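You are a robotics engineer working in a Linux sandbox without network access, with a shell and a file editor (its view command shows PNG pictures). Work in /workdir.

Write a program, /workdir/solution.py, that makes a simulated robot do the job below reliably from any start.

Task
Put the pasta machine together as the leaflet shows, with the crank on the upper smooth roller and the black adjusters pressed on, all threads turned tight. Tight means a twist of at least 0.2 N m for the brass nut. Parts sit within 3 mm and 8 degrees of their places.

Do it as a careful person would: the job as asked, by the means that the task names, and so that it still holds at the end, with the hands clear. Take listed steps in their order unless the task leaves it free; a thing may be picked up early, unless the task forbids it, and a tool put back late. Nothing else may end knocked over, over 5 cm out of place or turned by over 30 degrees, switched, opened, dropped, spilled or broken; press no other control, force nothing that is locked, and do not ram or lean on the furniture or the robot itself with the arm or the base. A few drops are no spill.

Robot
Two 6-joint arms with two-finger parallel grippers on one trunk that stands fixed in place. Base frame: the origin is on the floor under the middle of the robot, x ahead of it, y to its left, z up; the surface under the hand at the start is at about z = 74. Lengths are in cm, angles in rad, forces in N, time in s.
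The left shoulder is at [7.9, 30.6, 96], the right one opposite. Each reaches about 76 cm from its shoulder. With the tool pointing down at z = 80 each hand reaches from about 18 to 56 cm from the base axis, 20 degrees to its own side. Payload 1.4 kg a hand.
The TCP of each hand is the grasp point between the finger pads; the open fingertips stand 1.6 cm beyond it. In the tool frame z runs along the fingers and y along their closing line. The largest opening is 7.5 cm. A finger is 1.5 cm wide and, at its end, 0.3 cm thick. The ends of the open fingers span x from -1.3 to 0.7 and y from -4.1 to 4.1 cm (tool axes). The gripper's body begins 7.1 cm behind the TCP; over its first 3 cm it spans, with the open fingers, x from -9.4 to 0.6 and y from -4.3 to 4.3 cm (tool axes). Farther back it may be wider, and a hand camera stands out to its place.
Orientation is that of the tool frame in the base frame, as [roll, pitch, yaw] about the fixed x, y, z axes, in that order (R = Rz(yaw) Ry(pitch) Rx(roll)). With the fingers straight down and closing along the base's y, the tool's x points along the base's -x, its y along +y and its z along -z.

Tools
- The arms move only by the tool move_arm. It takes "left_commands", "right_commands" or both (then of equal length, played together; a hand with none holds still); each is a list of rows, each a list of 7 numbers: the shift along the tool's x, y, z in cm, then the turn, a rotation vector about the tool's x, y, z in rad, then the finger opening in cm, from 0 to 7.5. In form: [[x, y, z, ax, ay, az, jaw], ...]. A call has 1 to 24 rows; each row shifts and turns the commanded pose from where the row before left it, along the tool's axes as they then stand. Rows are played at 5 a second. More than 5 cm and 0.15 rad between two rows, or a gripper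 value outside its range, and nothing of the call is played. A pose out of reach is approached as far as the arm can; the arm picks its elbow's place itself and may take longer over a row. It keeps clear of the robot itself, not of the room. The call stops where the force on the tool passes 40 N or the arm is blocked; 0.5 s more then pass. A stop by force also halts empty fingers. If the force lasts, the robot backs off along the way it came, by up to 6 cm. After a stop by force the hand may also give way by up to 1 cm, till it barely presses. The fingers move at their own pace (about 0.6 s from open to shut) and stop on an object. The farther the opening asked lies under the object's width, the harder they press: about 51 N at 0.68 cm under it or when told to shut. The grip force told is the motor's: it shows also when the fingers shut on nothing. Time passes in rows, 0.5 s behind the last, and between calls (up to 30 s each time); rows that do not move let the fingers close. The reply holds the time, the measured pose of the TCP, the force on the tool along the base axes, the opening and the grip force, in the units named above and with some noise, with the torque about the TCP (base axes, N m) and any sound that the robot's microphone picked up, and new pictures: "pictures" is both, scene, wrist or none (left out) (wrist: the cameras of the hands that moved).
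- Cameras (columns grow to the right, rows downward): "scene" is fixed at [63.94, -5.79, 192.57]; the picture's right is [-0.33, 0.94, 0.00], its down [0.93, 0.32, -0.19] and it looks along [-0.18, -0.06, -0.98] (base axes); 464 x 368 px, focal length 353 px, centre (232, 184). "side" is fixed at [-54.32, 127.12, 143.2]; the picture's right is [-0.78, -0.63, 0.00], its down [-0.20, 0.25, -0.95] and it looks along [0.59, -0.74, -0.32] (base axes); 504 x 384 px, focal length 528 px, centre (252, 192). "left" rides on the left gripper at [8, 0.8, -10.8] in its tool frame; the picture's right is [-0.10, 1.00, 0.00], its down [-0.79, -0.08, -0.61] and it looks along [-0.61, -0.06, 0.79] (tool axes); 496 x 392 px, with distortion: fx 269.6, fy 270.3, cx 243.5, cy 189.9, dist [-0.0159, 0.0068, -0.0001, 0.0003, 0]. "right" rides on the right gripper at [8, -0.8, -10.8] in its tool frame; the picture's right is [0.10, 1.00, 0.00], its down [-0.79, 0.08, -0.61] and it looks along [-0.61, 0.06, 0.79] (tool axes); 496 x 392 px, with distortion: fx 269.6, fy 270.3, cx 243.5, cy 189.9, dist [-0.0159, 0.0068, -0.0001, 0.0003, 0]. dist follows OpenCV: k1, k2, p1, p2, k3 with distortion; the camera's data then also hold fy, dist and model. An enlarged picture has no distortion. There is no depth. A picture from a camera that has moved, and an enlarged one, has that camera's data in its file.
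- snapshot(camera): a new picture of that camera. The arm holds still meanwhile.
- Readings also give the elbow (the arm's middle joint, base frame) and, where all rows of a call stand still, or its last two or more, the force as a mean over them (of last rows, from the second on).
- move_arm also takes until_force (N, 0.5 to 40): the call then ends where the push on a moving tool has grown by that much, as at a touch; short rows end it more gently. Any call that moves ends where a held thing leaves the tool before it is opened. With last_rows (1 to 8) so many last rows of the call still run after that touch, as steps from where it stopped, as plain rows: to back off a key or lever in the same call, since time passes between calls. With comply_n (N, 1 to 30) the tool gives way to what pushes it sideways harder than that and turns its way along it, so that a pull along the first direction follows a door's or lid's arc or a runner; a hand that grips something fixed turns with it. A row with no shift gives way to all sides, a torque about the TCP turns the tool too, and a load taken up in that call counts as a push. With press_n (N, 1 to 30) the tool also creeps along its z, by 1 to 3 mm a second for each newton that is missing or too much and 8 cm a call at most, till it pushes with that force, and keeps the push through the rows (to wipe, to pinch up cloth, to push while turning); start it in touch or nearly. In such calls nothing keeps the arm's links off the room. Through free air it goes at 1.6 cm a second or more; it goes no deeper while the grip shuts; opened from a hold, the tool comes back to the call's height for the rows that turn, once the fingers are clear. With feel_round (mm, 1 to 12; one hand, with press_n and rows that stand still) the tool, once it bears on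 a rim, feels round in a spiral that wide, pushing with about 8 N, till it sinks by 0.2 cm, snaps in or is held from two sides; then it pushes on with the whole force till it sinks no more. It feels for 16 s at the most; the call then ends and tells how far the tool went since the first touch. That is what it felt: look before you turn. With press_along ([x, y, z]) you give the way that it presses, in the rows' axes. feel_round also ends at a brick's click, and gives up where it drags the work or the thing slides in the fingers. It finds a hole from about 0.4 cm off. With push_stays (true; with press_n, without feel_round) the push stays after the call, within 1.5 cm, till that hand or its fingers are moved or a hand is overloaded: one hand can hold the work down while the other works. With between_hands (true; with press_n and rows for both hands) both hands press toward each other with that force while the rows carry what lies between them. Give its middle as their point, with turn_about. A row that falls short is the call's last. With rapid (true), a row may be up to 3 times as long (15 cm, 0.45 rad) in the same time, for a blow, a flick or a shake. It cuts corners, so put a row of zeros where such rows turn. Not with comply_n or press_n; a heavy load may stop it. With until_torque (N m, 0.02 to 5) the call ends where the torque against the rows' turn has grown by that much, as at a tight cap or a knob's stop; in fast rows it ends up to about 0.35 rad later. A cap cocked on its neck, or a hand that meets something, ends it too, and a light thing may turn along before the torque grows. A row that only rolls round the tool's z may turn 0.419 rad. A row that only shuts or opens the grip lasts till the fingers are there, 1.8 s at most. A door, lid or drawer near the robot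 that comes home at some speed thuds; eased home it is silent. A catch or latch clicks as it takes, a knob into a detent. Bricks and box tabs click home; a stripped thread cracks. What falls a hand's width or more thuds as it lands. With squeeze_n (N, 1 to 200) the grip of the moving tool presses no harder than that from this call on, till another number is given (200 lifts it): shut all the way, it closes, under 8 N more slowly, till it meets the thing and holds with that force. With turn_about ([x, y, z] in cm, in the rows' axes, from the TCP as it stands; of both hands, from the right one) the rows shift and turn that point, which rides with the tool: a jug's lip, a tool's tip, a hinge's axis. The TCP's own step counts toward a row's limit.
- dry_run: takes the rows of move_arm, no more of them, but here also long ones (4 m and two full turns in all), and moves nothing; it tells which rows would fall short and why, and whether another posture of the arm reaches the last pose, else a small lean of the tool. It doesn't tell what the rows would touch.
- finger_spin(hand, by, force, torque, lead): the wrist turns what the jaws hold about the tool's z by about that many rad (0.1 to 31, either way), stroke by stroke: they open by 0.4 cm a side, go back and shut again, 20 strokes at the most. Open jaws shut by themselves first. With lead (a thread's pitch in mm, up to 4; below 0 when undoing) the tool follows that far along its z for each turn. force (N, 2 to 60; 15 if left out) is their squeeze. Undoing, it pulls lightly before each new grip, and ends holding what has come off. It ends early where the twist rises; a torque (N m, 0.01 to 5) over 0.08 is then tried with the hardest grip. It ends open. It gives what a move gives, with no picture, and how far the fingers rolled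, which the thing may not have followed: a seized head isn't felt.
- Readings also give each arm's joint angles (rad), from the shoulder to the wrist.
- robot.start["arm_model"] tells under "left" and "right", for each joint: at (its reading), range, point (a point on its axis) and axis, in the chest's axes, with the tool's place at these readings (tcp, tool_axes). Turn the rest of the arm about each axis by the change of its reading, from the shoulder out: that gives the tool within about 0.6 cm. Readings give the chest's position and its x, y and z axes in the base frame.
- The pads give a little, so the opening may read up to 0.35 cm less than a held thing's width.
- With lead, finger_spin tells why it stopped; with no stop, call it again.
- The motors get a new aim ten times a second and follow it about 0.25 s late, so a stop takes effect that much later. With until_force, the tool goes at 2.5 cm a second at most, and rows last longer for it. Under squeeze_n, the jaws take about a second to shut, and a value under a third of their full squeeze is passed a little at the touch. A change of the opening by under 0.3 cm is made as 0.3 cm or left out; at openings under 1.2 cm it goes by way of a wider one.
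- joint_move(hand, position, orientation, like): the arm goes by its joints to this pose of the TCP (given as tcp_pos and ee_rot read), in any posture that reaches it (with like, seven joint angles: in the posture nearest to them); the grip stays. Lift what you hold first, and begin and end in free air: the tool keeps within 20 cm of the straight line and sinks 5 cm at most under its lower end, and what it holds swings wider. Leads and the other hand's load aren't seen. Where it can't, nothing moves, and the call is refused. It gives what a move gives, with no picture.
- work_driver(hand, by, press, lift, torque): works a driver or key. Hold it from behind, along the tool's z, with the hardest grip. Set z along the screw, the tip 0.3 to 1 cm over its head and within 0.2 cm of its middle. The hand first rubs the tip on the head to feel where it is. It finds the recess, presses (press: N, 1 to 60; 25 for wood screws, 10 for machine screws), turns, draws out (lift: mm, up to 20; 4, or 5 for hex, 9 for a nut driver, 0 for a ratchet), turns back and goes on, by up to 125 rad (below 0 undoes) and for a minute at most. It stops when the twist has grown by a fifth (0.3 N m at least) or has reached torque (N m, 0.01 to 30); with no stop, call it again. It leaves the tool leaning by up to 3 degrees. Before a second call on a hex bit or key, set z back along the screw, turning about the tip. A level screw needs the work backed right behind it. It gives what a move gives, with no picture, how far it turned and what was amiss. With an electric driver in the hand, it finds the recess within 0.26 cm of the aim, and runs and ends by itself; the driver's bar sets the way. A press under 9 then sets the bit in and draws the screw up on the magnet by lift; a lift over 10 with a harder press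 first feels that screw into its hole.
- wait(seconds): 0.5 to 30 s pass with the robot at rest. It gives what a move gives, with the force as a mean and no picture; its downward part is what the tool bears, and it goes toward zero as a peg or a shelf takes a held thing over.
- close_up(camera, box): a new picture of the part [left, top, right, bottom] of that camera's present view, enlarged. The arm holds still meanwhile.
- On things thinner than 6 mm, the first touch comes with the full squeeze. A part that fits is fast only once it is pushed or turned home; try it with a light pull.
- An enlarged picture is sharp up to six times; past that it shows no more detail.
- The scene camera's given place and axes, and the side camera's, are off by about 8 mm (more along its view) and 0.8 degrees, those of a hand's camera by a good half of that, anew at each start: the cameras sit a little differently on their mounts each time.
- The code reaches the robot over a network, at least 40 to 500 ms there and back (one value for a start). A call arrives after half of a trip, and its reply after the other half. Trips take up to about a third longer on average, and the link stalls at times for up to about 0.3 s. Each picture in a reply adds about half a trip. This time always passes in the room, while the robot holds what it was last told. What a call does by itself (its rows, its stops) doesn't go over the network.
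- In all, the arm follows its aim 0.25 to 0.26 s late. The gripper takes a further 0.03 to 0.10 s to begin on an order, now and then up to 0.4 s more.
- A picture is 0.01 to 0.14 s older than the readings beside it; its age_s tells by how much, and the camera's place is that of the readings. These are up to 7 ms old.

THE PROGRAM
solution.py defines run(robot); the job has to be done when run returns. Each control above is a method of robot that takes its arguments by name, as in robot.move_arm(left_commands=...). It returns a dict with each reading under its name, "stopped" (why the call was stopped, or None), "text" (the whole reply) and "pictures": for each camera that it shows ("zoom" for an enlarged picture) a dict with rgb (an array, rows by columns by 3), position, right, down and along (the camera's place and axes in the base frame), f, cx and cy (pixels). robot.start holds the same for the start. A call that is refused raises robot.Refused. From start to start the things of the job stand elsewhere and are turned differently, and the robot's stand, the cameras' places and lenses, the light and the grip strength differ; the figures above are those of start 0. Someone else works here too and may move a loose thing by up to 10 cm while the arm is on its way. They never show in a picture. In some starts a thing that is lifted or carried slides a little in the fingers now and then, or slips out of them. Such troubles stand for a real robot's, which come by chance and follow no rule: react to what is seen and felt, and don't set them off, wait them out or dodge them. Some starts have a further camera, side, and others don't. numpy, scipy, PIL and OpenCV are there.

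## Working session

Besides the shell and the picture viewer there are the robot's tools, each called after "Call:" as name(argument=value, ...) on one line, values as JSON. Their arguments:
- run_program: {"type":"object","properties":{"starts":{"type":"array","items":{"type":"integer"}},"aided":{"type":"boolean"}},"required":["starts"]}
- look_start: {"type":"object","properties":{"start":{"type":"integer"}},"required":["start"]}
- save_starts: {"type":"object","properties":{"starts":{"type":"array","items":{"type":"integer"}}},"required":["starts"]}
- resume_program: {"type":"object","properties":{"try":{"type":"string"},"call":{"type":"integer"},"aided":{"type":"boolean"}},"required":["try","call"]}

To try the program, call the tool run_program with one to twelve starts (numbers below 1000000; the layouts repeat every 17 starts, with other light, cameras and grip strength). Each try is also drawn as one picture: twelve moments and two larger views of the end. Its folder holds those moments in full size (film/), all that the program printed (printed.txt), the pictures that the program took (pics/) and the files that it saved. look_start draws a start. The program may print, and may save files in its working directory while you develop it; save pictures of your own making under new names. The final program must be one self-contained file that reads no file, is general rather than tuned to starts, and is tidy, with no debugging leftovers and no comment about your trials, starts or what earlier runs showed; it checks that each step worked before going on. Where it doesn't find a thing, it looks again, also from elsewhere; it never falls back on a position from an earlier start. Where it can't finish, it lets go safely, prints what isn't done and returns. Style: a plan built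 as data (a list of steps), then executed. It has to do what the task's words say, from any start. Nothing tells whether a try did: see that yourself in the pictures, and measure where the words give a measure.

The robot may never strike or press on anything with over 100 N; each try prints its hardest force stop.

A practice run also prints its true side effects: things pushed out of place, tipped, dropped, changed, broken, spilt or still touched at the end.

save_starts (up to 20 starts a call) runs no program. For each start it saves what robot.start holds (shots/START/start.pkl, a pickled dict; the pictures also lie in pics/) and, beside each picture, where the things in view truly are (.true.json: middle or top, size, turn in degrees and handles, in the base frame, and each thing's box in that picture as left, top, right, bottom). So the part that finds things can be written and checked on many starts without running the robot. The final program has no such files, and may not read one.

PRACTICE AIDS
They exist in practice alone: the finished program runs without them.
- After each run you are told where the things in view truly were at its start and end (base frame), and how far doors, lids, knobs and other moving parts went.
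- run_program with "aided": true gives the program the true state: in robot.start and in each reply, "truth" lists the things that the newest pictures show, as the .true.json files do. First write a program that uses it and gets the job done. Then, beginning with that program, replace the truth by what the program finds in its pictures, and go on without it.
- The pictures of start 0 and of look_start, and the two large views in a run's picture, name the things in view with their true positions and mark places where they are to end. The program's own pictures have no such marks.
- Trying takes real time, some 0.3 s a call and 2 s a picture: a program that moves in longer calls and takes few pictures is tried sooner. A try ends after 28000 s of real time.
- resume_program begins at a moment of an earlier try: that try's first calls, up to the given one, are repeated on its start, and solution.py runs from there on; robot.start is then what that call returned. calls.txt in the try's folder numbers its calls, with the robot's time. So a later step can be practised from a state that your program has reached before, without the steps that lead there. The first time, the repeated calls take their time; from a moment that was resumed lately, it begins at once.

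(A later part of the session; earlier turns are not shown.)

```bash
cd /workdir; cat src/i_arm.py src/k_motion.py
```

```text
# ---------------------------------------------------------------- the arms

FIN_Z = (-4.8, -4.0, -3.0, -2.0, -1.0, 0.0, 1.6)
FIN_BACK = (-8.6, -6.4, -4.9, -3.8, -2.9, -2.0, -0.6)
FIN_THICK = (2.9, 2.4, 1.9, 1.35, 0.85, 0.5, 0.3)
FIN_FRONT, WIDEST, LINK_RADIUS = 0.65, 7.5, 4.8


def finger_balls():
    """Balls (x, y, z, radius) that fill one finger, with its inner face at y = 0."""
    balls = []
    for z in (1.45, 0.95, 0.35, -0.35, -1.15, -2.05, -3.05, -4.2):
        radius = np.interp(z, FIN_Z, FIN_THICK) / 2
        front, back = FIN_FRONT - radius, np.interp(z, FIN_Z, FIN_BACK) + radius
        balls += [(x, radius, z, radius) for x in np.linspace(back, front, 1 + math.ceil((front - back) / max(0.6, 1.5 * radius)))]
    return np.array(balls)


FINGER = finger_balls()
PALM = np.array([(x, y, -7.2, 1.45) for x in np.linspace(-8.3, -0.6, 5) for y in np.linspace(-3.2, 3.2, 4)]
                + [(-4.4, 0, -10.5, 3.3), (-4.4, 0, -13.5, 3.4), (-4.4, 0, -16.6, 3.9)] + [(x, 0, -12.3, 1.0) for x in (0, 2, 4, 6)])


def hand_shape(opening):
    """The gripper as it hides things from its own camera."""
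    s = Shape().block((-9.4, 0.6), (-4.4, 4.4), (-8.3, -6.1))
    levels = (1.7, 0.8, 0.0, -1.0, -2.0, -3.0, -4.0, -6.2)
    for front, rear in zip(levels, levels[1:]):
        for side in (-1, 1):
            across = side * (opening / 2 - 0.08), side * (opening / 2 + np.interp(rear, FIN_Z, FIN_THICK) + 0.1)
            s.block((np.interp(rear, FIN_Z, FIN_BACK), FIN_FRONT + 0.1), across, (rear, front))
    return s.finish()


class Friction:
    """Learns how far each joint's command has to lead it, from the lead that is left when the joint stops."""

    LOCAL = np.array([1.5, 2.5, 2.5, 2.5, 2.0, 2.0]) * 1e-3

    def __init__(self):
        base, per_load = np.array([6, 9, 8, 19, 15, 14]) * 1e-3, np.array([0, 1.7, 1.6, 4, 4, 0]) * 1e-3
        self.terms = np.stack([base, per_load, *np.zeros((3, 6))], 1)
        self.P = np.array([np.diag(np.square([0.3 * b, 0.3 * p, 0.5 * p, l, l])) for b, p, l in zip(base, per_load, self.LOCAL)])
        self.posture = np.zeros(6)

    @staticmethod
    def features(way, torque):
        return np.stack([way, way * np.abs(torque), torque, way, np.ones(6)], 1)

    def lead(self, way, torque):
        return (self.terms * self.features(way, torque)).sum(1)

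    def learn(self, q, way, torque, lead):
        keep = np.ones(5)
        keep[3:] = math.exp(-0.03 - np.linalg.norm(q - self.posture) / 0.6)
        self.posture, self.terms = q, self.terms * keep
        self.P = self.P * np.outer(keep, keep) + np.eye(5) * (1 - keep ** 2) * self.LOCAL[:, None, None] ** 2
        surprise = lead - self.lead(way, torque)
        for j, row in enumerate(self.features(way, torque)):
            if way[j]:
                pull = self.P[j] @ row
                total = row @ pull + 0.8e-3 ** 2
                total = max(total, surprise[j] ** 2 / 16)
                self.terms[j] += pull * surprise[j] / total
                self.P[j] -= np.outer(pull, pull) / total


class Arm:
    """One arm: where it truly is, and commands that take it to true poses in spite of friction."""

    def __init__(self, robot, hand, calibration):
        self.robot, self.hand, self.calibration = robot, hand, calibration
        self.kin, self.friction = Kinematics(robot.start, hand), Friction()
        self.command = read_pose(robot.start, hand)
        self.lens = robot.start["pictures"][hand]
        self.stated_mount = inv(self.command) @ camera_pose(self.lens)
        self.jaw, self.load, self.adrift, self.heard = WIDEST, 0.0, True, ""
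        self.held, self.hold, self.gripped = None, None, None
        self.note(robot.start)

    def note(self, reply):
        """Takes in the readings of a reply; pose and joint readings together are steadier than either."""
        q, T = read_joints(reply, self.hand), read_pose(reply, self.hand)
        weights = np.repeat([1 / 0.01, 1 / 1e-3], 3)
        J = self.kin.jacobian(q, T[:3, 3]) * weights[:, None]
        self.read = q + np.linalg.solve(J.T @ J + np.eye(6) / 0.4e-3 ** 2, J.T @ (weights * offset_of(T, self.kin.forward(q))))
        self.width, self.reply = reply[self.hand + "_grip_width"], reply
        self.aim = self.kin.solve(self.command)[0][0]
        self.torque = self.kin.holding_torque(self.read) + STIFFNESS * (self.aim - self.read)

    @property
    def q(self):
        return self.read + self.calibration.error(self.hand, self.torque)

    @property
    def tool(self):
        return self.kin.forward(self.q)

    @property
    def mount(self):
        return self.calibration.mount(self.hand, self.stated_mount)

    @property
    def camera(self):
        return self.tool @ self.mount

    @property
    def grasp(self):
        """The held thing's pose in the tool frame."""
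        return self.mount @ self.hold

    def hand_balls(self, opening):
        right = FINGER + (0, opening / 2, 0, 0)
        return np.vstack([right, right * (1, -1, 1, 1), PALM, (8.5, self.stated_mount[1, 3], -11.8, 1.55)])

    def lowest(self, tools, openings):
        """The height of the hand's lowest point at each of these tool poses."""
        balls = self.hand_balls(0)
        heights = tools[:, 2, :3] @ balls[:, :3].T - balls[:, 3]
        fingers = heights[:, :2 * len(FINGER)].min(1) - np.abs(tools[:, 2, 1]) * openings / 2
        return tools[:, 2, 3] + np.minimum(fingers, heights[:, 2 * len(FINGER):].min(1))

    def balls(self, tools, opening):
        """Centres (n, balls, 3) and radii of the balls that fill hand and arm at these tool poses."""
        tools, own = np.reshape(tools, (-1, 4, 4)), self.hand_balls(opening)
        elbow, wrist, centre = np.moveaxis(self.kin.solve(tools)[2], 1, 0)
        links = [a + s * (b - a) for a, b in ((self.kin.root + 0 * elbow, elbow), (elbow, wrist)) for s in np.linspace(0.2, 1, 5)]
        links = np.stack(links + [(wrist + centre) / 2], 1)
        hand = own[:, :3] @ tools[:, :3, :3].transpose(0, 2, 1) + tools[:, None, :3, 3]
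        return np.concatenate([hand, links], 1), np.concatenate([own[:, 3], np.full(links.shape[1], LINK_RADIUS)])

    def torque_for(self, q, force, point=None):
        """Joint torques with which the hand pushes with this force (N) at a point of the tool frame."""
        at = apply(self.kin.forward(q), (0, 0, 0) if point is None else point)
        return self.kin.jacobian(q, at)[:3].T @ force / 100

    def aims(self, path, force=(0, 0, 0), point=None):
        """Commanded joint angles that make the true ones follow a path, and the way each joint is last driven."""
        stuck, way, aims = self.q, np.zeros(6), []
        for q in path:
            driven = np.abs(q - stuck) > 0.0008
            way = np.where(driven, np.sign(q - stuck), way)
            stuck = np.where(driven, q, stuck)
            own = self.kin.holding_torque(q)
            extra = self.torque_for(q, EZ * self.load) + self.torque_for(q, np.array(force, float), point)
            lead = self.friction.lead(way, own + extra) + extra / STIFFNESS
            aims.append(stuck - self.calibration.error(self.hand, own + STIFFNESS * lead) + lead)
        return aims, way

    def rows(self, aims):
        """Rows that lead the commanded pose through these joint angles."""
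        rows = []
        for q in aims:
            start, goal = self.command, self.kin.forward(np.clip(q, *self.kin.limits.T))
            distance, angle = gap(start, goal)
            count = math.ceil(max(distance / 4.9, angle / 0.147, 1e-6))
            for k in range(count):
                after = between(start, goal, (k + 1) / count)
                step = inv(self.command) @ after
                rows.append([*step[:3, 3].tolist(), *rotvec(step).tolist(), self.jaw])
                self.command = after
        return rows

    def still(self, count):
        return [[0, 0, 0, 0, 0, 0, self.jaw]] * count

    def halted(self, reply):
        """After a stop, or a move that the robot steered itself, the command starts afresh at the read pose."""
        self.command, self.adrift = read_pose(reply, self.hand), True
        self.note(reply)

    def play(self, rows, **options):
        for first in range(0, len(rows), 24):
            reply = self.robot.move_arm(**{self.hand + "_commands": rows[first:first + 24]}, **options)
            self.heard += str(reply.get("heard", ""))
            if reply["stopped"]:
                trace("stopped", self.hand, reply["stopped"])
                self.halted(reply)
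                if "left the tool" in reply["stopped"]:
                    self.note(self.robot.wait(seconds=1.0))
                return False
        self.note(reply)
        return True

    def anchor(self):
        """Sets the commanded pose to a known one; needs free air."""
        T = self.command
        reply = self.robot.joint_move(hand=self.hand, position=T[:3, 3].tolist(),
                                      orientation=Rotation.from_matrix(T[:3, :3]).as_euler("xyz").tolist())
        self.adrift = False
        self.note(reply)

    def follow(self, path, free=True, rest=1, force=(0, 0, 0), point=None):
        """Moves along true joint angles; in free air the outcome teaches the friction model."""
        aims, way = self.aims(path, force, point)
        before = self.q
        done = self.play(self.rows(aims) + self.still(rest))
        if done and free and not self.adrift:
            extra = self.torque_for(self.read, EZ * self.load)
            own = self.kin.holding_torque(self.read) + extra
            lead = self.aim - self.read - extra / STIFFNESS
            record("friction", self.hand, self.read, way, own, lead, self.friction.lead(way, own), self.q - before, path[-1] - self.q, len(path), rest)
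            self.friction.learn(self.read, way, own, lead)
        return done

    def line(self, goal, step, start=None):
        start = self.tool if start is None else start
        distance, angle = gap(start, goal)
        count = math.ceil(max(distance, 25 * angle, 0.01) / step)
        shares = np.arange(1, count + 1) / count
        if count > 1:
            shares = np.concatenate([[0.25 / count], shares[:-1], [1 - 0.3 / count, 1]])
        return list(self.kin.solve(np.array([between(start, goal, s) for s in shares]))[0])

    def glide(self, goal, step=1.5, **options):
        return self.follow(self.line(goal, step), **options)

    def miss(self, goal, point=(0, 0, 0)):
        """From a point of the tool frame to where it would be at the goal."""
        return apply(goal, point) - apply(self.tool, point)

    def reach(self, goal, tolerance, point=(0, 0, 0), tries=3, step=1.0):
        """Glides to a pose through free air, and again while a point of the tool misses its place by too much."""
        for _ in range(tries):
            if not self.glide(goal, step):
                raise Trouble(f"the {self.hand} hand met something")
            record("reach", self.hand, self.miss(goal, point))
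            if np.linalg.norm(self.miss(goal, point)) < tolerance:
                break

    def relax(self):
        """Brings the command back to where the arm is, so that it presses on nothing."""
        self.play(self.rows([(self.aim + self.read) / 2, self.read]))

    def grip(self, opening, **options):
        self.jaw = float(np.clip(opening, 0, WIDEST))
        return self.play(self.still(2), **options)


def play_together(rows):
    """Plays rows for both arms at once."""
    length = max(map(len, rows.values())) + 2
    rows = {arm: own + arm.still(length - len(own)) for arm, own in rows.items()}
    for first in range(0, length, 24):
        robot = next(iter(rows)).robot
        reply = robot.move_arm(**{arm.hand + "_commands": own[first:first + 24] for arm, own in rows.items()})
        if reply["stopped"]:
            break
    for arm in rows:
        (arm.halted if reply["stopped"] else arm.note)(reply)
    return not reply["stopped"]
# ---------------------------------------------------------------- moving about without touching anything

def clearance(world, arm, tools, opening, solids, carried=None):
    """For each tool pose the least distance from arm, hand and carried points to table, things and the other arm."""
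    tools = np.reshape(tools, (-1, 4, 4))
    centres, radii = arm.balls(tools, opening)
    own = np.inf
    if carried is not None:
        points = carried @ tools[:, :3, :3].transpose(0, 2, 1) + tools[:, None, :3, 3]
        own = np.linalg.norm(points[:, :, None] - centres[:, None, radii == LINK_RADIUS][:, :, :5], axis=3).min((1, 2)) - LINK_RADIUS - 1
        centres, radii = np.concatenate([centres, points], 1), np.concatenate([radii, np.full(len(carried), 0.3)])
    room = np.minimum(centres[..., 2] - world.level, SIDE_LIMIT - np.abs(centres[..., 1])) - radii
    small = radii < 2
    for chosen, within in ((small, 4.5), (~small, 8.0)):
        points = centres[:, chosen].reshape(-1, 3)
        distance = solids.distance(points, within).reshape(len(tools), -1) - radii[chosen]
        room[:, chosen] = np.minimum(room[:, chosen], distance)
    return np.minimum(room.min(1), own)


SIDE_LIMIT = 64.0


def arm_room(world, arm, tools):
    other = world.other(arm)
    mine, radii = arm.balls(tools, arm.width)
    theirs, sizes = other.balls(other.tool, other.width)
    a, b = radii > 1.1, sizes > 1.1
    apart = np.linalg.norm(mine[:, a, None] - theirs[0, b], axis=3) - radii[a, None] - sizes[b]
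    return apart.min((1, 2))


def joint_path(arm, corners, pace=1.0):
    """Joint angles row by row along straight pieces, gentle at both ends."""
    dense = np.vstack([np.linspace(a, b, 12, endpoint=False) for a, b in zip(corners, corners[1:])] + [corners[-1]])
    poses = [arm.kin.forward(q) for q in dense]
    rows = np.cumsum([0] + [max(d / 3.6, a / 0.125, 1e-9) for d, a in map(gap, poses, poses[1:])]) / pace
    ease = np.array([0.25, 0.85])
    marks = np.concatenate([ease, np.linspace(0.85, rows[-1] - 0.85, math.ceil(rows[-1] - 1.7) + 1)[1:-1], rows[-1] - ease[::-1], rows[-1:]]) \
        if rows[-1] > 2.2 else rows[-1] * np.array([0.15, 0.5, 0.85, 1])
    return np.stack([np.interp(marks, rows, column) for column in dense.T], 1)


def route(world, arm, goal, opening):
    """Corners in joint space of a way to the goal that keeps clear of everything, or None."""
    start, end = arm.q, arm.kin.solve(goal)[0][0]
    solids = world.obstacles()
    carried = apply(arm.grasp, arm.held.shape.outline) if arm.held else None
    room = lambda tools: np.minimum(clearance(world, arm, tools, opening, solids, carried), arm_room(world, arm, tools) - 2)
    ends = np.array([arm.tool, goal])
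    slack = room(ends) - 0.25

    def drawn_off(q, back, height):
        T = arm.kin.forward(q) @ shift(z=-back)
        straight, margin, _ = arm.kin.solve(np.array([moved(T, (0, 0, height)), T]))
        if margin[0] > 0.03 or margin[1] < 0:
            return np.clip(straight[0], *arm.kin.limits.T)
        return straight[1] - np.eye(6)[1] * height / max(30.0, np.linalg.norm(T[:2, 3] - arm.kin.root[:2]))

    def is_clear(a, b):
        count = 2 + int(np.abs(b - a) @ (50, 50, 40, 25, 20, 10) / 2.0)
        tools = np.array([arm.kin.forward(q) for q in np.linspace(a, b, min(count, 45))])
        away = np.linalg.norm(tools[:, None, :3, 3] - ends[:, :3, 3], axis=2)
        return (room(tools) >= np.minimum(2.0, (slack + 0.08 * away).min(1))).all()

    def ways_out(q):
        """Lists of corners that lead from an end of the way into open air, each with its length."""
        ways = []
        for back in (0, 3, 7):
            way = [q, drawn_off(q, back, 0)][:1 + bool(back)]
            if len(way) == 1 or is_clear(*way):
                ways.append((1.5 * back, way))
                for height in (4, 8, 13, 19, 26):
                    way = way + [drawn_off(q, back, height)]
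                    if not is_clear(*way[-2:]):
                        break
                    ways.append((1.5 * back + height, way))
        return ways

    if is_clear(start, end):
        return [start, end]
    pairs = sorted(itertools.product(ways_out(start), ways_out(end)), key=lambda pair: pair[0][0] + pair[1][0])
    for (_, out), (_, back) in pairs[1:25] + pairs[25::5]:
        if is_clear(out[-1], back[-1]):
            return out + back[::-1]
    middle = arm.kin.solve(tool_pose(arm.kin.root + (26, 0, 8), 0, 0.3))[0][0]
    halves = []
    for q in (start, end):
        via = np.concatenate([q[:1], middle[1:]])
        halves.append(next((way + [via] for _, way in sorted(ways_out(q), key=lambda item: item[0]) if is_clear(way[-1], via)), None))
    return halves[0] + halves[1][::-1] if all(halves) and is_clear(halves[0][-1], halves[1][-1]) else None


def travel(world, arm, goal, opening=None, rest=1):
    """Takes the hand to a pose through free air; the other arm makes way if it has to."""
    opening = arm.jaw if opening is None else opening
    wide = arm.width if arm.held else max(opening, arm.width)
    corners = route(world, arm, goal, wide)
    if corners is None and not is_parked(world.other(arm)):
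        park(world, world.other(arm))
        corners = route(world, arm, goal, wide)
    if corners is None:
        raise Trouble(f"the {arm.hand} arm finds no free way")
    arm.jaw = float(min(opening, WIDEST))
    arrived = arm.follow(joint_path(arm, corners), rest=rest)
    check_hold(world, arm)
    if not arrived:
        raise Trouble(f"the {arm.hand} arm was stopped on its way")
    if arm.adrift:
        arm.anchor()


def parking_poses(arm):
    """Poses with the hand drawn in high beside its shoulder."""
    outward = -arm.kin.side
    places = ((0.2, 26), (0.6, 26)) if arm.held else ((0.2, 18), (0.7, 18), (-0.5, 18), (-1.0, 16), (-1.45, 15))
    return [tool_pose(arm.kin.root + (radius * math.cos(a), outward * radius * math.sin(a), 4), outward * a, 0.1) for a, radius in places]


def is_parked(arm):
    return gap(arm.tool, parking_poses(arm)[0])[0] < 3


def park(world, arm):
    if not is_parked(arm):
        corners = route(world, arm, parking_poses(arm)[0], arm.width)
        if corners is None or not arm.follow(joint_path(arm, corners)):
            raise Trouble(f"the {arm.hand} arm cannot draw back")


def clear_the_view(world, choice=0):
    """Parks both arms where they hide least of the table from the scene camera."""
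    view = world.expected_view()
    area = world.work_area(view) & ~world.work_area(view, 22)
    for arm in world.arms.values():
        poses = parking_poses(arm)
        hidden = [(world.arm_mask(view, [(arm, T)]) & area).sum() + 30 * k for k, T in enumerate(poses)]
        travel(world, arm, poses[np.argsort(hidden)[choice % len(poses)]])


def viewing_poses(world, arm, target, count, near=20, far=36):
    """Random tool poses, well clear of everything, from which the hand's camera sees the target."""
    random = np.random.default_rng(int(arm.reply["time"]))
    sight, tools = arm.mount[:3, :3] @ unit((0, -0.3, 1)), []
    towards = math.atan2(*(target - arm.kin.root)[1::-1])
    for _ in range(count):
        R = tool_pose((0, 0, 0), towards + random.uniform(-1.7, 1.7), random.uniform(-0.7, 0.9), random.uniform(-0.7, 0.7))[:3, :3]
        if (R @ sight)[2] < -0.5:
            tools.append(pose(target - random.uniform(near, far) * R @ sight - R @ arm.mount[:3, 3], R))
    tools = np.array(tools)
    q, margin, _ = arm.kin.solve(tools)
    tools = tools[(margin > 0.15) & (np.abs(q[:, 4] - QUARTER) < 1.0) & (tools[:, 2, 3] > world.level + 14)]
    return tools[np.minimum(clearance(world, arm, tools, arm.width, world.obstacles()), arm_room(world, arm, tools) - 3) > 2.9] if len(tools) else tools


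def look_at_machine(world, arm):
    view = world.close_up(arm, apply(world.machine, BASE.shape.corners), 1.0 + 3 * world.calibration.doubt(arm))
    return world.place_machine(arm, view)


def confirm_machine(world, arm):
    if not look_at_machine(world, arm):
        raise Trouble("the machine is not where it was")


def look_from_elsewhere(world, arm, target):
    """Takes the hand to a nearby pose from which its camera has a free view of a point from another side."""
    tools = viewing_poses(world, arm, target, 400, 16, 26)
    eyes = (tools @ arm.mount)[:, :3, 3]
    sides = np.array([unit(eye - target) @ unit(arm.camera[:3, 3] - target) for eye in eyes])
    costs = np.abs(arm.kin.solve(tools)[0] - arm.q).max(1) + 3 * (sides > 0.9) - 2 * (eyes[:, 2] - target[2]) / 20
    travel(world, arm, tools[costs.argmin()], rest=2)


def calibrate(world, arm, looks):
    """Looks at the machine from the poses that tell most about the arm's errors."""
    calibration = world.calibration
    park(world, world.other(arm))
    tools = list(viewing_poses(world, arm, apply(world.machine, (-1.8, 0, 3)), 500))
    good = 0
    for _ in range(2 * looks):
        def worth(T):
            q = arm.kin.solve(T)[0][0]
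            rows = calibration.hand_rows(arm.hand, arm.kin, q, arm.kin.holding_torque(q), T @ arm.mount)
            return np.linalg.slogdet(calibration.expect(rows) + spread(0.05, 0.1))[1] - 0.5 * np.abs(q - arm.q).max()
        if good == looks or not tools:
            break
        travel(world, arm, tools.pop(int(np.argmax([worth(T) for T in tools]))), rest=2)
        good += look_at_machine(world, arm)
    if good < looks - 1:
        raise Trouble(f"the {arm.hand} hand's camera does not make out the machine")
```

```bash
cd /workdir; cat src/j_world.py src/l_plan.py
```

```text
# ---------------------------------------------------------------- what is where

class Thing:
    """A part or rack: loose on the table, in a hand, or seated at a pose in the machine's frame."""

    def __init__(self, sighting):
        self.kind, self.shape = sighting.kind, sighting.kind.shape
        self.T, self.cov, self.score = sighting.T, sighting.cov, sighting.score
        self.seat, self.snapped = None, False

    @property
    def centre(self):
        return apply(self.T, self.shape.centre)


STAND = Shape().block((-20, 14.5), (-42, 42), (0, 91)).finish()


class World:
    """The robot's picture of the table, and the looks that keep it true."""

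    def __init__(self, robot):
        self.robot = robot
        self.calibration = Calibration(74.0)
        self.arms = {hand: Arm(robot, hand, self.calibration) for hand in HANDS}
        self.lens = robot.start["pictures"]["scene"]
        self.things, self.fixtures, self.outline = [], [(STAND, np.eye(4))], None
        self.has_machine, self.berth = False, None
        self.filled, self.refuted = {}, []

    @property
    def machine(self):
        return self.calibration.machine

    @property
    def level(self):
        return self.calibration.level

    def other(self, arm):
        return self.arms[HANDS[arm.hand == "left"]]

    def loose(self, kind=None):
        held = [arm.held for arm in self.arms.values()]
        return [t for t in self.things if t.seat is None and t not in held and kind in (None, t.kind)]

    def built(self, but=()):
        seated = [(t.shape, self.machine @ t.seat) for t in self.things if t.seat is not None and t not in but]
        return [(BASE.shape, self.machine)] * self.has_machine + seated

    def placed(self, but=()):
        """Shapes and poses of all that stands on the table."""
        return self.built(but) + [(t.shape, t.T) for t in self.loose() if t not in but]

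    def obstacles(self, but=(), more=()):
        return Solids(self.placed(but) + self.fixtures + list(more))

    def on_table(self, point):
        return cv2.pointPolygonTest(self.outline, point[:2].tolist(), True) > 0

    def reserved(self):
        """Patches of the table that stay free for the machine and for the hands at its ends."""
        patch = np.array([(x, y, 0) for x in (-16, 21) for y in (-9, 9)])
        place = apply(self.machine if self.berth is None else self.berth, patch)
        return [np.vstack([apply(self.machine, patch), place, place + (12, 0, 0)])]

    def forget(self, thing):
        """Strikes out a thing that is not where it was believed to be."""
        self.things.remove(thing)
        self.filled = {seat: part for seat, part in self.filled.items() if part is not thing}

    # -- pictures

    def expected_view(self, arm=None):
        """A camera's present view, without taking a picture."""
        if arm is None:
            return View(self.lens, self.calibration.scene(camera_pose(self.lens)))
        return View(dict(arm.lens, dist=0), arm.camera)

    def shows_machine(self, arm, tools):
        """For each tool pose, whether the hand's camera has a good part of the base, a frame or a bar in its picture."""
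        view, cameras, shares = self.expected_view(arm), tools @ arm.mount, [np.zeros(len(tools))]
        for shape, T in self.built():
            if shape in LANDMARKS:
                local = (apply(T, shape.spots) - cameras[:, None, :3, 3]) @ cameras[:, :3, :3]
                shares.append((np.abs(local[..., :2]) * view.f < local[..., 2:] * view.size / 2).all(2).mean(1))
        return np.max(shares, 0) > 0.45

    def close_up(self, arm, points, border=0.0):
        """An enlarged picture, by a hand's camera or else the scene's, that shows these points."""
        whole = self.expected_view(arm)
        points = np.reshape(points, (-1, 3))
        pixels, pad = whole.project(points), border * whole.scale(points.mean(0))
        low, high = np.clip(pixels.min(0) - pad, 0, whole.size), np.clip(pixels.max(0) + pad, 0, whole.size)
        half = whole.size / 2 * np.clip(((high - low) / whole.size).max(), 1 / 6, 1)
        middle = np.clip((low + high) / 2, half, whole.size - half)
        box = np.round(np.concatenate([middle - half, middle + half])).astype(int).tolist()
        reply = self.robot.close_up(camera=arm.hand if arm else "scene", box=box)
        if arm and arm.hand + "_tcp_pos" in reply:
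            arm.note(reply)
        return View(reply["pictures"]["zoom"], self.expected_view(arm).T)

    def arm_mask(self, view, poses):
        mask = np.zeros(view.size[::-1], np.uint8)
        for arm, T in poses:
            centres, radii = arm.balls(T, arm.width)
            for centre, radius in zip(centres[0], radii):
                if (centre - view.T[:3, 3]) @ view.T[:3, 2] > 3:
                    cv2.circle(mask, view.project(centre).astype(int).tolist(), int((radius + 1.2) * view.scale(centre)), 1, -1)
        return mask > 0

    def work_area(self, view, far=82):
        mask = np.zeros(view.size[::-1], np.uint8)
        corners = [(x, y, self.level) for x, y in ((16, -62), (far, -62), (far, 62), (16, 62))]
        return cv2.fillConvexPoly(mask, view.project(corners).astype(np.int32), 1) > 0

    def overview(self):
        """The work area from the scene camera, put together from enlarged tiles."""
        whole = self.robot.snapshot(camera="scene")["pictures"]["scene"]
        view = self.expected_view()
        tile = (view.size * min(1.0, view.scale(np.array([50, 0, self.level])) / 11)).astype(int)
        y, x = np.nonzero(self.work_area(view))
        cover = lambda v, n, limit: np.linspace(v.min(), max(v.min(), v.max() - n), math.ceil((np.ptp(v) + 1) / (n - 2))).clip(0, limit - n).astype(int)
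        tiles = [self.robot.close_up(camera="scene", box=[int(v) for v in (left, top, left + tile[0], top + tile[1])])["pictures"]["zoom"]
                 for top in cover(y, tile[1], view.size[1]) for left in cover(x[(y >= top) & (y < top + tile[1])], tile[0], view.size[0])]
        return add_paints(View(stitch(whole, tiles), view.T), self.level)

    def table_top(self, view):
        """Marks the pixels of the table that neither the arms nor the leaflet cover; notes the table's outline and the leaflet."""
        scale = view.scale(np.array([50, 0, self.level])) / 4
        small = lambda image: cv2.resize(image.astype(np.uint8), None, fx=0.25, fy=0.25, interpolation=cv2.INTER_AREA)
        disc = lambda cm: cv2.getStructuringElement(cv2.MORPH_ELLIPSE, (2 * round(cm * scale / 2) + 1,) * 2)
        hull = lambda mask: cv2.convexHull(np.argwhere(mask)[:, ::-1] * 4 + 2)
        filled = lambda corners: cv2.fillConvexPoly(np.zeros(view.size[::-1], np.uint8), corners, 1)
        arms = self.arm_mask(view, [(arm, arm.tool) for arm in self.arms.values()])
        labels, _ = ndimage.label(cv2.erode(small(view.paints[TABLE]), disc(1)) > 200)
        sizes = np.bincount(labels.ravel())[1:]
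        corners = hull(np.isin(labels, 1 + np.flatnonzero(sizes > 0.01 * sizes.max())))
        top, around = (cv2.dilate(filled(corners), np.ones((int(cm * 8 * scale),) * 2)) > 0 for cm in (0.4, 1.75))
        paper = cv2.morphologyEx(small(view.paints[STEEL] * (around & ~arms)), cv2.MORPH_OPEN, disc(0.5)) > 128
        paper = ndimage.binary_fill_holes(cv2.morphologyEx(paper.astype(np.uint8), cv2.MORPH_CLOSE, disc(1)))
        labels, count = ndimage.label(cv2.morphologyEx(paper.astype(np.uint8), cv2.MORPH_OPEN, disc(5)))
        beyond = ~small(self.work_area(view, 78)).astype(bool) | (ndimage.binary_erosion(np.ones_like(paper), iterations=3) == 0)
        sheet = np.isin(labels, [k for k in range(1, count + 1) if beyond[labels == k].any()])
        if self.outline is None:
            self.outline = view.on_level(corners[:, 0], self.level)[:, :2].astype(np.float32)
        if sheet.any():
            top &= cv2.dilate(filled(hull(sheet)), np.ones((int(4 * scale),) * 2)) == 0
            self.fixtures[1:] = [leaflet_at(view.on_level(hull(sheet)[:, 0], self.level))]
        return top & ~arms & self.work_area(view)

    def survey(self):
        """Looks over the whole table for the machine and for all loose things."""
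        view = self.overview()
        record_view(view)
        allowed = self.table_top(view)
        if not (self.has_machine and self.sight_machine(None, view)):
            self.find_machine(view, allowed)
        known, others = self.loose(), self.built()
        self.things = [t for t in self.things if t not in known]
        others += [(arm.held.shape, arm.tool @ arm.grasp) for arm in self.arms.values() if arm.held]
        erase(view, others)
        for kind, count in KIT.items():
            count -= sum(t.kind is kind for t in self.things)
            things = self.look_for(view, kind, count, others, allowed) if count else []
            for thing in known:
                if thing.kind is kind and all(np.linalg.norm(t.centre - thing.centre) > 2 for t in things):
                    hidden = not allowed[tuple(np.clip(view.project(thing.centre), 0, view.size - 1).astype(int)[::-1])]
                    thing.score = min(thing.score, 0.58 if hidden else 0.45)
                    things.append(thing)
            things = sorted(things, key=lambda t: -t.score)[:count]
            trace("survey", kind.name, [(t.centre.round(1).tolist(), round(heading(t.T) / DEG), round(t.score, 2)) for t in things])
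            self.things += things
            others += [(t.shape, t.T) for t in things]
            erase(view, [(t.shape, t.T) for t in things if t.score > 0.6])

    def look_for(self, view, kind, count, others, allowed):
        """Things of a kind in a picture: first as they usually lie, then in every way that they can."""
        found = []
        for every_rest in (False, True)[:len(kind.rests)]:
            if sum(s.score > 0.6 for s in found) < count:
                more = search(view, kind, self.level, others, count + 1, allowed, self.on_table, every_rest)
                found = sorted(found + more, key=lambda s: -s.score)
        things = []
        for sighting in found:
            near = lambda centre: np.linalg.norm(sighting.centre - centre) < 1.5
            if not any(near(t.centre) for t in things) and (sighting.score > 0.7 or not any(near(c) for k, c in self.refuted if k is kind)):
                things.append(Thing(sighting))
                things[-1].cov = sighting.cov + kind.rest_of(sighting.T).spread(sighting.T, 0.35, 1.0)
        return things

    def find_machine(self, view, allowed):
        found = search(view, BASE, self.level, [], 1, allowed, self.on_table)
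        if not found:
            raise Trouble("the machine's base is not in sight")
        self.calibration.machine = pose((*found[0].T[:2, 3], self.level), rot(EZ * heading(found[0].T)))
        self.calibration.loosen(3, 6)
        self.has_machine = True
        self.sight_machine(None, view)

    def riders(self, arm, camera):
        """The hand and what it holds, as bodies that ride with its camera."""
        bodies = [Body(hand_shape(arm.width), inv(arm.mount), camera, matched=False)]
        return bodies + ([Body(arm.held.shape, arm.hold, camera, matched=False)] if arm.held else [])

    def sight_machine(self, arm, view):
        """Fits the machine into a picture and corrects the calibration by it; tells whether it was seen well."""
        calibration = self.calibration
        if arm:
            calibration.move_on(arm.hand, arm.q)
            view.T = arm.camera
            rows = calibration.hand_rows(arm.hand, arm.kin, arm.q, arm.torque, view.T)
        else:
            rows = calibration.scene_rows(view.T)
        camera = Unknown(view.T, calibration.expect(rows))
        marks = [Body(shape, T, matched=shape in LANDMARKS) for shape, T in self.built()]
        hiding = [Body(t.shape, t.T, matched=False) for t in self.loose() if t.shape.radius > 6] + (self.riders(arm, camera) if arm else [])
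        support, seen = align(view, camera, marks, hiding, apply(self.machine, (0, 0, 4)))
        strain = camera.strain
        trace("sight", arm and arm.hand, "support %.2f seen %d strain %.1f" % (support, seen, strain), camera.offset[:3], camera.offset[3:] / DEG)
        record("sight", arm and (arm.hand, arm.read, arm.torque), inv(self.machine) @ camera.T, camera.cov, support)
        good = seen > 80 and support > (0.48 if strain < 12 else 0.6) and strain < 80
        snap("machine", view, marks + hiding)
        if good:
            before = self.expected_view().T
            calibration.absorb(rows, camera)
            for thing in self.loose() if arm else ():
                thing.T = self.expected_view().T @ inv(before) @ thing.T
        view.T = self.expected_view(arm).T
        return good

    def place_machine(self, arm, view):
        """Sights the machine by a hand's camera, and again more widely if it is not where it is expected."""
        if self.sight_machine(arm, view):
            return True
        before = self.calibration.P.copy()
        self.calibration.unsettle(arm.hand)
        if self.sight_machine(arm, view):
            return True
        self.calibration.P = before
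        return False

    def sight_thing(self, arm, thing):
        """Fits a loose thing afresh into a hand's picture; tells whether it is still about where it was."""
        kind, shape = thing.kind, thing.shape
        view = add_paints(self.close_up(arm, apply(thing.T, shape.corners), 3.0), self.level, white=0.1)
        others = self.placed([thing]) + [(hand_shape(arm.width), arm.tool)]
        cov = thing.cov + spread((0.35, 0.35, 0.2), (0.4, 0.4, 3.0))
        best = judge(view, kind, thing.T, cov, others, True)
        if kind.rest_of(thing.T).turns > 4:
            best = max(best, judge(view, kind, reversed_pose(best.T, best.centre), cov, others, True), key=lambda s: s.score)
        if best.score < kind.sure:
            guesses = sweep(view, kind, list(enumerate(kind.rests)), thing.centre, self.level, 2.5)[:3]
            best = max([best] + [judge(view, kind, T, kind.rests[n].spread(T, 1.0, 6.0) + spread(0.2, 0.4), others, True) for _, n, T in guesses], key=lambda s: s.score)
        trace("thing", kind.name, "score %.2f" % best.score, best.centre - thing.centre, "turn %.1f" % (gap(kind.twin_nearest(best.T, thing.T), thing.T)[1] / DEG), best.centre)
        snap(kind.name, view, [Body(shape, best.T)] + [Body(s, T, matched=False) for s, T in others])
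        if best.score > kind.sure - 0.15:
            thing.T, thing.cov = best.T, best.cov
        return best.score > kind.sure - 0.15

    def sight_held(self, arm, view, poses, cov, pivot):
        """Fits the held thing into its hand's picture, starting from likely poses; gives the best fit."""
        shape = arm.held.shape
        part = view.crop(apply(poses[0], shape.centre), 1.6 * shape.radius + 1.5, 45.0)
        others = [(hand_shape(arm.width), arm.tool)] + self.built()
        best = max((locate(part, shape, T, cov, pivot, others) for T in poses), key=lambda body: body.support)
        trace("held", arm.held.kind.name, "support %.2f seen %d" % (best.support, best.seen), arm.tool[:3, :3].T @ best.where.offset[:3], arm.tool[:3, :3].T @ best.where.offset[3:] / DEG, "width", arm.width)
        snap("held", part, [best] + [Body(s, T, matched=False) for s, T in others])
        return best


LANDMARKS = (BASE.shape, FRAME.shape, BAR.shape)


def leaflet_at(outline):
    """The leaflet as a board that leans back from the near edge of its outline on the table's plane."""
    sides = [(a, b) for a, b in zip(outline, np.roll(outline, -1, 0)) if abs(b[1] - a[1]) > 2 * abs(b[0] - a[0])]
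    weigh = lambda side: abs(side[1][1] - side[0][1]) * (max(side[0][0], side[1][0]) < outline[:, 0].min() + 10)
    a, b = sorted(max(sides, key=weigh), key=lambda p: p[1]) if sides else (outline[0], outline[0] + EY)
    T = pose(a, rot(EZ * math.atan2(a[0] - b[0], b[1] - a[1])))
    local = apply(inv(T), outline)
    near = local[local[:, 0] < 2.5]
    board = Shape().block((0, 6), (near[:, 1].min() - 1, near[:, 1].max() + 1), (-3, 32)).finish()
    return board, T @ shift(local[:, 0].min() - 0.3) @ turn(EY, 20 * DEG)


def align(view, camera, marks, hiding, middle):
    """Moves a camera till known bodies lie on its picture, searching as widely as the camera is uncertain."""
    across = view.T[:3, :2].T @ np.hstack([-np.eye(3), skew(middle - view.T[:3, 3])])
    doubt = math.sqrt(np.linalg.eigvalsh(across @ camera.cov @ across.T).max()) * view.scale(middle)
    starts = [view.T]
    if doubt > 4:
        blur, ranked = int(np.clip(doubt / 5, 3, 6)), []
        roll = math.sqrt(view.T[:3, 2] @ camera.cov[3:, 3:] @ view.T[:3, 2])
        blockers, stated = Solids((b.shape, b.T) for b in marks + hiding), view.T
        sets = [(b, view.visible(b.shape, b.T, blockers, 120)) for b in marks if b.matched]
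        points = np.vstack([apply(b.T, e[:, :3]) for b, e in sets])
        directions = np.vstack([e[:, 3:] @ b.T[:3, :3].T for b, e in sets])
        for angle in np.linspace(-2.5, 2.5, 1 + 2 * round(roll / DEG)) * roll * (roll > 0.5 * DEG) if len(points) else ():
            view.T = nudge(stated, np.concatenate([[0, 0, 0], unit(middle - stated[:3, 3]) * angle]))
            shifts, score = view.slide(*view.normals(points, directions), int(min(3.5 * doubt + 4, 30 * blur)), blur)
            pixel = view.project(middle)
            swing = np.cross(unit(view.rays(pixel + shifts[score.argmax()])), unit(view.rays(pixel)))
            ranked.append((score.max(), nudge(view.T, np.concatenate([[0, 0, 0], swing]))))
        starts = [T for _, T in sorted(ranked, key=lambda item: -item[0])[:3]] + [stated] * int(doubt < 10)
    outcomes = [(0.0, 0, camera.prior, camera.cov)]
    for T in starts:
        view.T = camera.T = T
        fit([(view, camera)], marks + hiding, (12, 8, 6, 4, 3, 3, 2) if doubt > 2 else (7, 5, 4, 3, 2))
        seen = sum(b.seen for b in marks)
        outcomes.append((sum(b.support * b.seen for b in marks) / max(seen, 1), seen, camera.T, camera.cov))
        if outcomes[-1][0] > 0.82:
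            break
    support, seen, camera.T, camera.cov = max(outcomes, key=lambda outcome: outcome[0])
    return support, seen
# ---------------------------------------------------------------- choosing hands, grips and places to regrip

STAND_OFF, RELEASE = 4.5, 0.6


class Station:
    """A place of a part, the way by which it comes or leaves, and what each hand's grips cost there.

    With a holder, the only grip is the one that this arm has on the part."""

    def __init__(self, world, thing, T, way=(0, 0, 2.5), final=False, most_lean=math.pi, holder=None, fee=0.0):
        kind = thing.kind
        self.world, self.thing, self.way, self.final, self.fee = world, thing, np.array(way, float), final, fee
        self.grips = [Grip(inv(holder.grasp), holder.width, 0.0, holder.gripped.poor, None)] if holder else kind.grips
        self.poses = T @ kind.twins[::max(1, len(kind.twins) // 36)]
        self.tools = self.poses[:, None] @ np.array([g.T for g in self.grips])
        flat = self.tools.reshape(-1, 4, 4)
        lean = np.arccos(np.clip(-flat[:, :3, 2] @ unit(way), -1, 1))
        self.openings = np.array([g.width + (RELEASE if final else g.slack) for g in self.grips])
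        openings = np.tile(self.openings, len(self.poses))
        self.costs = np.full((2, len(flat)), np.inf)
        for h, arm in enumerate(world.arms.values()):
            chosen, margin = np.flatnonzero((flat[:, 2, 2] < 0.1) & (lean < most_lean) & (holder in (None, arm))), np.inf
            chosen = chosen[arm.lowest(flat[chosen], openings[chosen]) > world.level + 0.05]
            if final:
                chosen = chosen[world.shows_machine(arm, flat[chosen] + pose(way) - np.eye(4))]
            for stage in (np.eye(4), shift(z=-STAND_OFF), None):
                tools = flat[chosen] + pose(way) - np.eye(4) if stage is None else flat[chosen] @ stage
                q, here, _ = arm.kin.solve(tools)
                margin = np.minimum(margin, here)
                good = margin > 0.02
                chosen, margin, q = chosen[good], margin[good], q[good]
            stretch = np.maximum(0, 1.15 - q[:, 2]) ** 2 * (40 if final else 10)
            self.costs[h, chosen] = 0.35 / (margin + 0.02) + 0.6 * (q[:, 4] - QUARTER) ** 2 + 0.6 * lean[chosen] ** 2 + stretch
        self.costs = self.costs.reshape(2, *self.tools.shape[:2]) + [np.inf if final and g.poor else 0 for g in self.grips]
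        self.checked = np.zeros(self.costs.shape, bool)

    @property
    def best(self):
        """The cost of each hand and grip, with the part in its handiest turn."""
        return self.costs.min(1).ravel()

    def check(self, solids, entries):
        """Adds the price of tight room, or rules out what would touch something, for (hand, twin, grip) entries."""
        for h, opening in {(h, self.openings[g]) for h, _, g in entries}:
            t, g = np.array([(t, g) for hand, t, g in entries if hand == h and self.openings[g] == opening]).T
            tools, arm = self.tools[t, g], self.world.arms[HANDS[h]]
            room = clearance(self.world, arm, tools, opening, solids)
            free = np.flatnonzero(room > 0.03)
            for share in (0.25, 0.6, 1.0) * bool(len(free)):
                backed, lifted = tools[free] @ shift(z=-share * STAND_OFF), tools[free] + pose(share * self.way) - np.eye(4)
                room[free] = np.minimum.reduce([room[free], clearance(self.world, arm, backed, opening, solids),
                                                clearance(self.world, arm, lifted, opening - RELEASE, solids)])
            self.costs[h, t, g] += np.where(room > 0.03, 0.6 / (np.maximum(room, 0) + 0.1), np.inf)
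            self.checked[h, t, g] = True

    def confirm(self, solids, column):
        """Checks one hand and grip; tells whether that had been done before."""
        h, g = divmod(column, len(self.grips))
        if self.checked[h, self.costs[h, :, g].argmin(), g]:
            return True
        open_ones = np.argwhere(np.isfinite(self.costs) & ~self.checked)
        order = np.argsort(self.costs[tuple(open_ones.T)] - 100 * ((open_ones[:, 0] == h) & (open_ones[:, 2] == g)))
        self.check(solids, open_ones[order[:40]].tolist())
        return False

    def is_open(self, solids):
        """Whether any grip works here."""
        while np.isfinite(self.best.min()):
            if self.confirm(solids, self.best.argmin()):
                return True
        return False

    def choice(self, column):
        """The arm, the part's pose and the grip."""
        h, g = divmod(column, len(self.grips))
        return self.world.arms[HANDS[h]], self.poses[self.costs[h, :, g].argmin()], self.grips[g]


class Floor:
    """For each point of the table, how far it is from all that stands there and from the table's edge."""

    CELL, ORIGIN, SIZE = 0.5, np.array([10.0, -70.0]), (160, 280)

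    def __init__(self, world, placed, reserved=()):
        free = cv2.fillConvexPoly(np.zeros(self.SIZE, np.uint8), self.cells(world.outline)[:, ::-1], 1)
        for points in [apply(T, hull) for shape, T in placed for hull in shape.hulls] + list(reserved):
            cv2.fillConvexPoly(free, cv2.convexHull(self.cells(points)[:, ::-1]), 0)
        self.free = ndimage.distance_transform_edt(free) * self.CELL

    def cells(self, points):
        return np.round((points[..., :2] - self.ORIGIN) / self.CELL).astype(np.int32)

    def room(self, points):
        cells = np.clip(self.cells(points), 0, np.array(self.SIZE) - 1)
        return self.free[cells[..., 0], cells[..., 1]]


def free_spots(world, thing, spared=(), **options):
    """Stations on free patches of the table, in each way of resting and in many headings."""
    floor = Floor(world, world.placed([thing]), spared)
    grid = np.array([(x, y, 0) for x in np.arange(23, 60, 1.5) for y in np.arange(-48, 48.1, 1.5)])
    areas = np.digitize(grid[:, 1], (-25, -10, 0, 10, 25)) + 6 * (grid[:, 0] > 42)
    reach = np.min([np.linalg.norm(grid[:, :2] - arm.kin.root[:2], axis=1) for arm in world.arms.values()], 0)
    spots = []
    for rest in thing.kind.rests:
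        for yaw in np.arange(max(1, round(rest.turns / DEG / 30))) * 30 * DEG:
            T = turn(EZ, yaw) @ rest.down
            T = moved(T, (*-apply(T, thing.shape.centre)[:2], world.level))
            room = floor.room(grid[:, None] + apply(T, thing.shape.outline)).min(1)
            fees = np.where(room > 1.6, 4 / np.minimum(room + 1e-3, 6) + 0.03 * np.abs(reach - 38), np.inf)
            for area in range(12):
                k = np.where(areas == area, fees, np.inf).argmin()
                if areas[k] == area and np.isfinite(fees[k]):
                    spots.append(Station(world, thing, moved(T, grid[k]), fee=fees[k] + rest.fee, **options))
    return spots


def cheapest_chain(start, spots, goals, solids, hop=5.0):
    """Hops (from, column, to) that take a part from the start to a goal, by way of spots on the table if need be."""
    prices = np.tile([g.cost for g in start.grips], 2)
    stations = spots + goals
    table = np.array([s.best for s in stations])
    fees = np.array([s.fee for s in stations]) + hop
    for _ in range(400):
        leave, trail, best = (start.best + prices)[None], [], (np.inf, None)
        for _ in range(4 if spots else 1):
            origin, cheapest = leave.argmin(0), leave.min(0)
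            arrive = table + cheapest + fees[:, None]
            trail.append((origin, arrive.argmin(1)))
            total = arrive.min(1)
            k = len(spots) + total[len(spots):].argmin()
            if total[k] < best[0]:
                best = (total[k], k, len(trail))
            leave = total[:len(spots), None] + table[:len(spots)] + prices
        if best[1] is None:
            return None
        chain, k = [], best[1]
        for depth in reversed(range(best[2])):
            column = trail[depth][1][k]
            before = trail[depth][0][column]
            chain.insert(0, (stations[before] if depth else start, column, stations[k]))
            k = before
        sure = [s.confirm(solids, column) for a, column, b in chain for s in (a, b)]
        if all(sure):
            return chain
        for _, _, s in chain:
            table[stations.index(s)] = s.best
    return None


def plan_move(world, thing, goals, spared=()):
    """The hops for a loose thing; goals of None stands for any free spot."""
    solids = world.obstacles([thing])
    start = Station(world, thing, thing.T)
    if not start.is_open(solids):
        return None
    if goals is None:
        return cheapest_chain(start, [], free_spots(world, thing, world.reserved() + list(spared)), solids)
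    return cheapest_chain(start, [], goals, solids) or cheapest_chain(start, free_spots(world, thing), goals, solids)


def handiest(stations, solids):
    """The part's pose at the cheapest open one of these stations, or None."""
    while stations:
        station = min(stations, key=lambda s: s.best.min() + s.fee)
        if not np.isfinite(station.best.min()):
            break
        if station.confirm(solids, station.best.argmin()):
            return station.choice(station.best.argmin())[1]
    return None


def blocker_of(world, thing):
    """A part that keeps the hands from this one, or None."""
    near = sorted((t for t in world.loose() if t is not thing and t.kind.grips), key=lambda t: np.linalg.norm(t.centre - thing.centre))
    is_open = lambda t, gone: Station(world, t, t.T).is_open(world.obstacles([t, *gone]))
    for count in (1, 2, 3):
        for group in itertools.combinations(near[:5], count):
            if is_open(thing, group):
                return next((t for t in group if is_open(t, ())), None)
    return None
```

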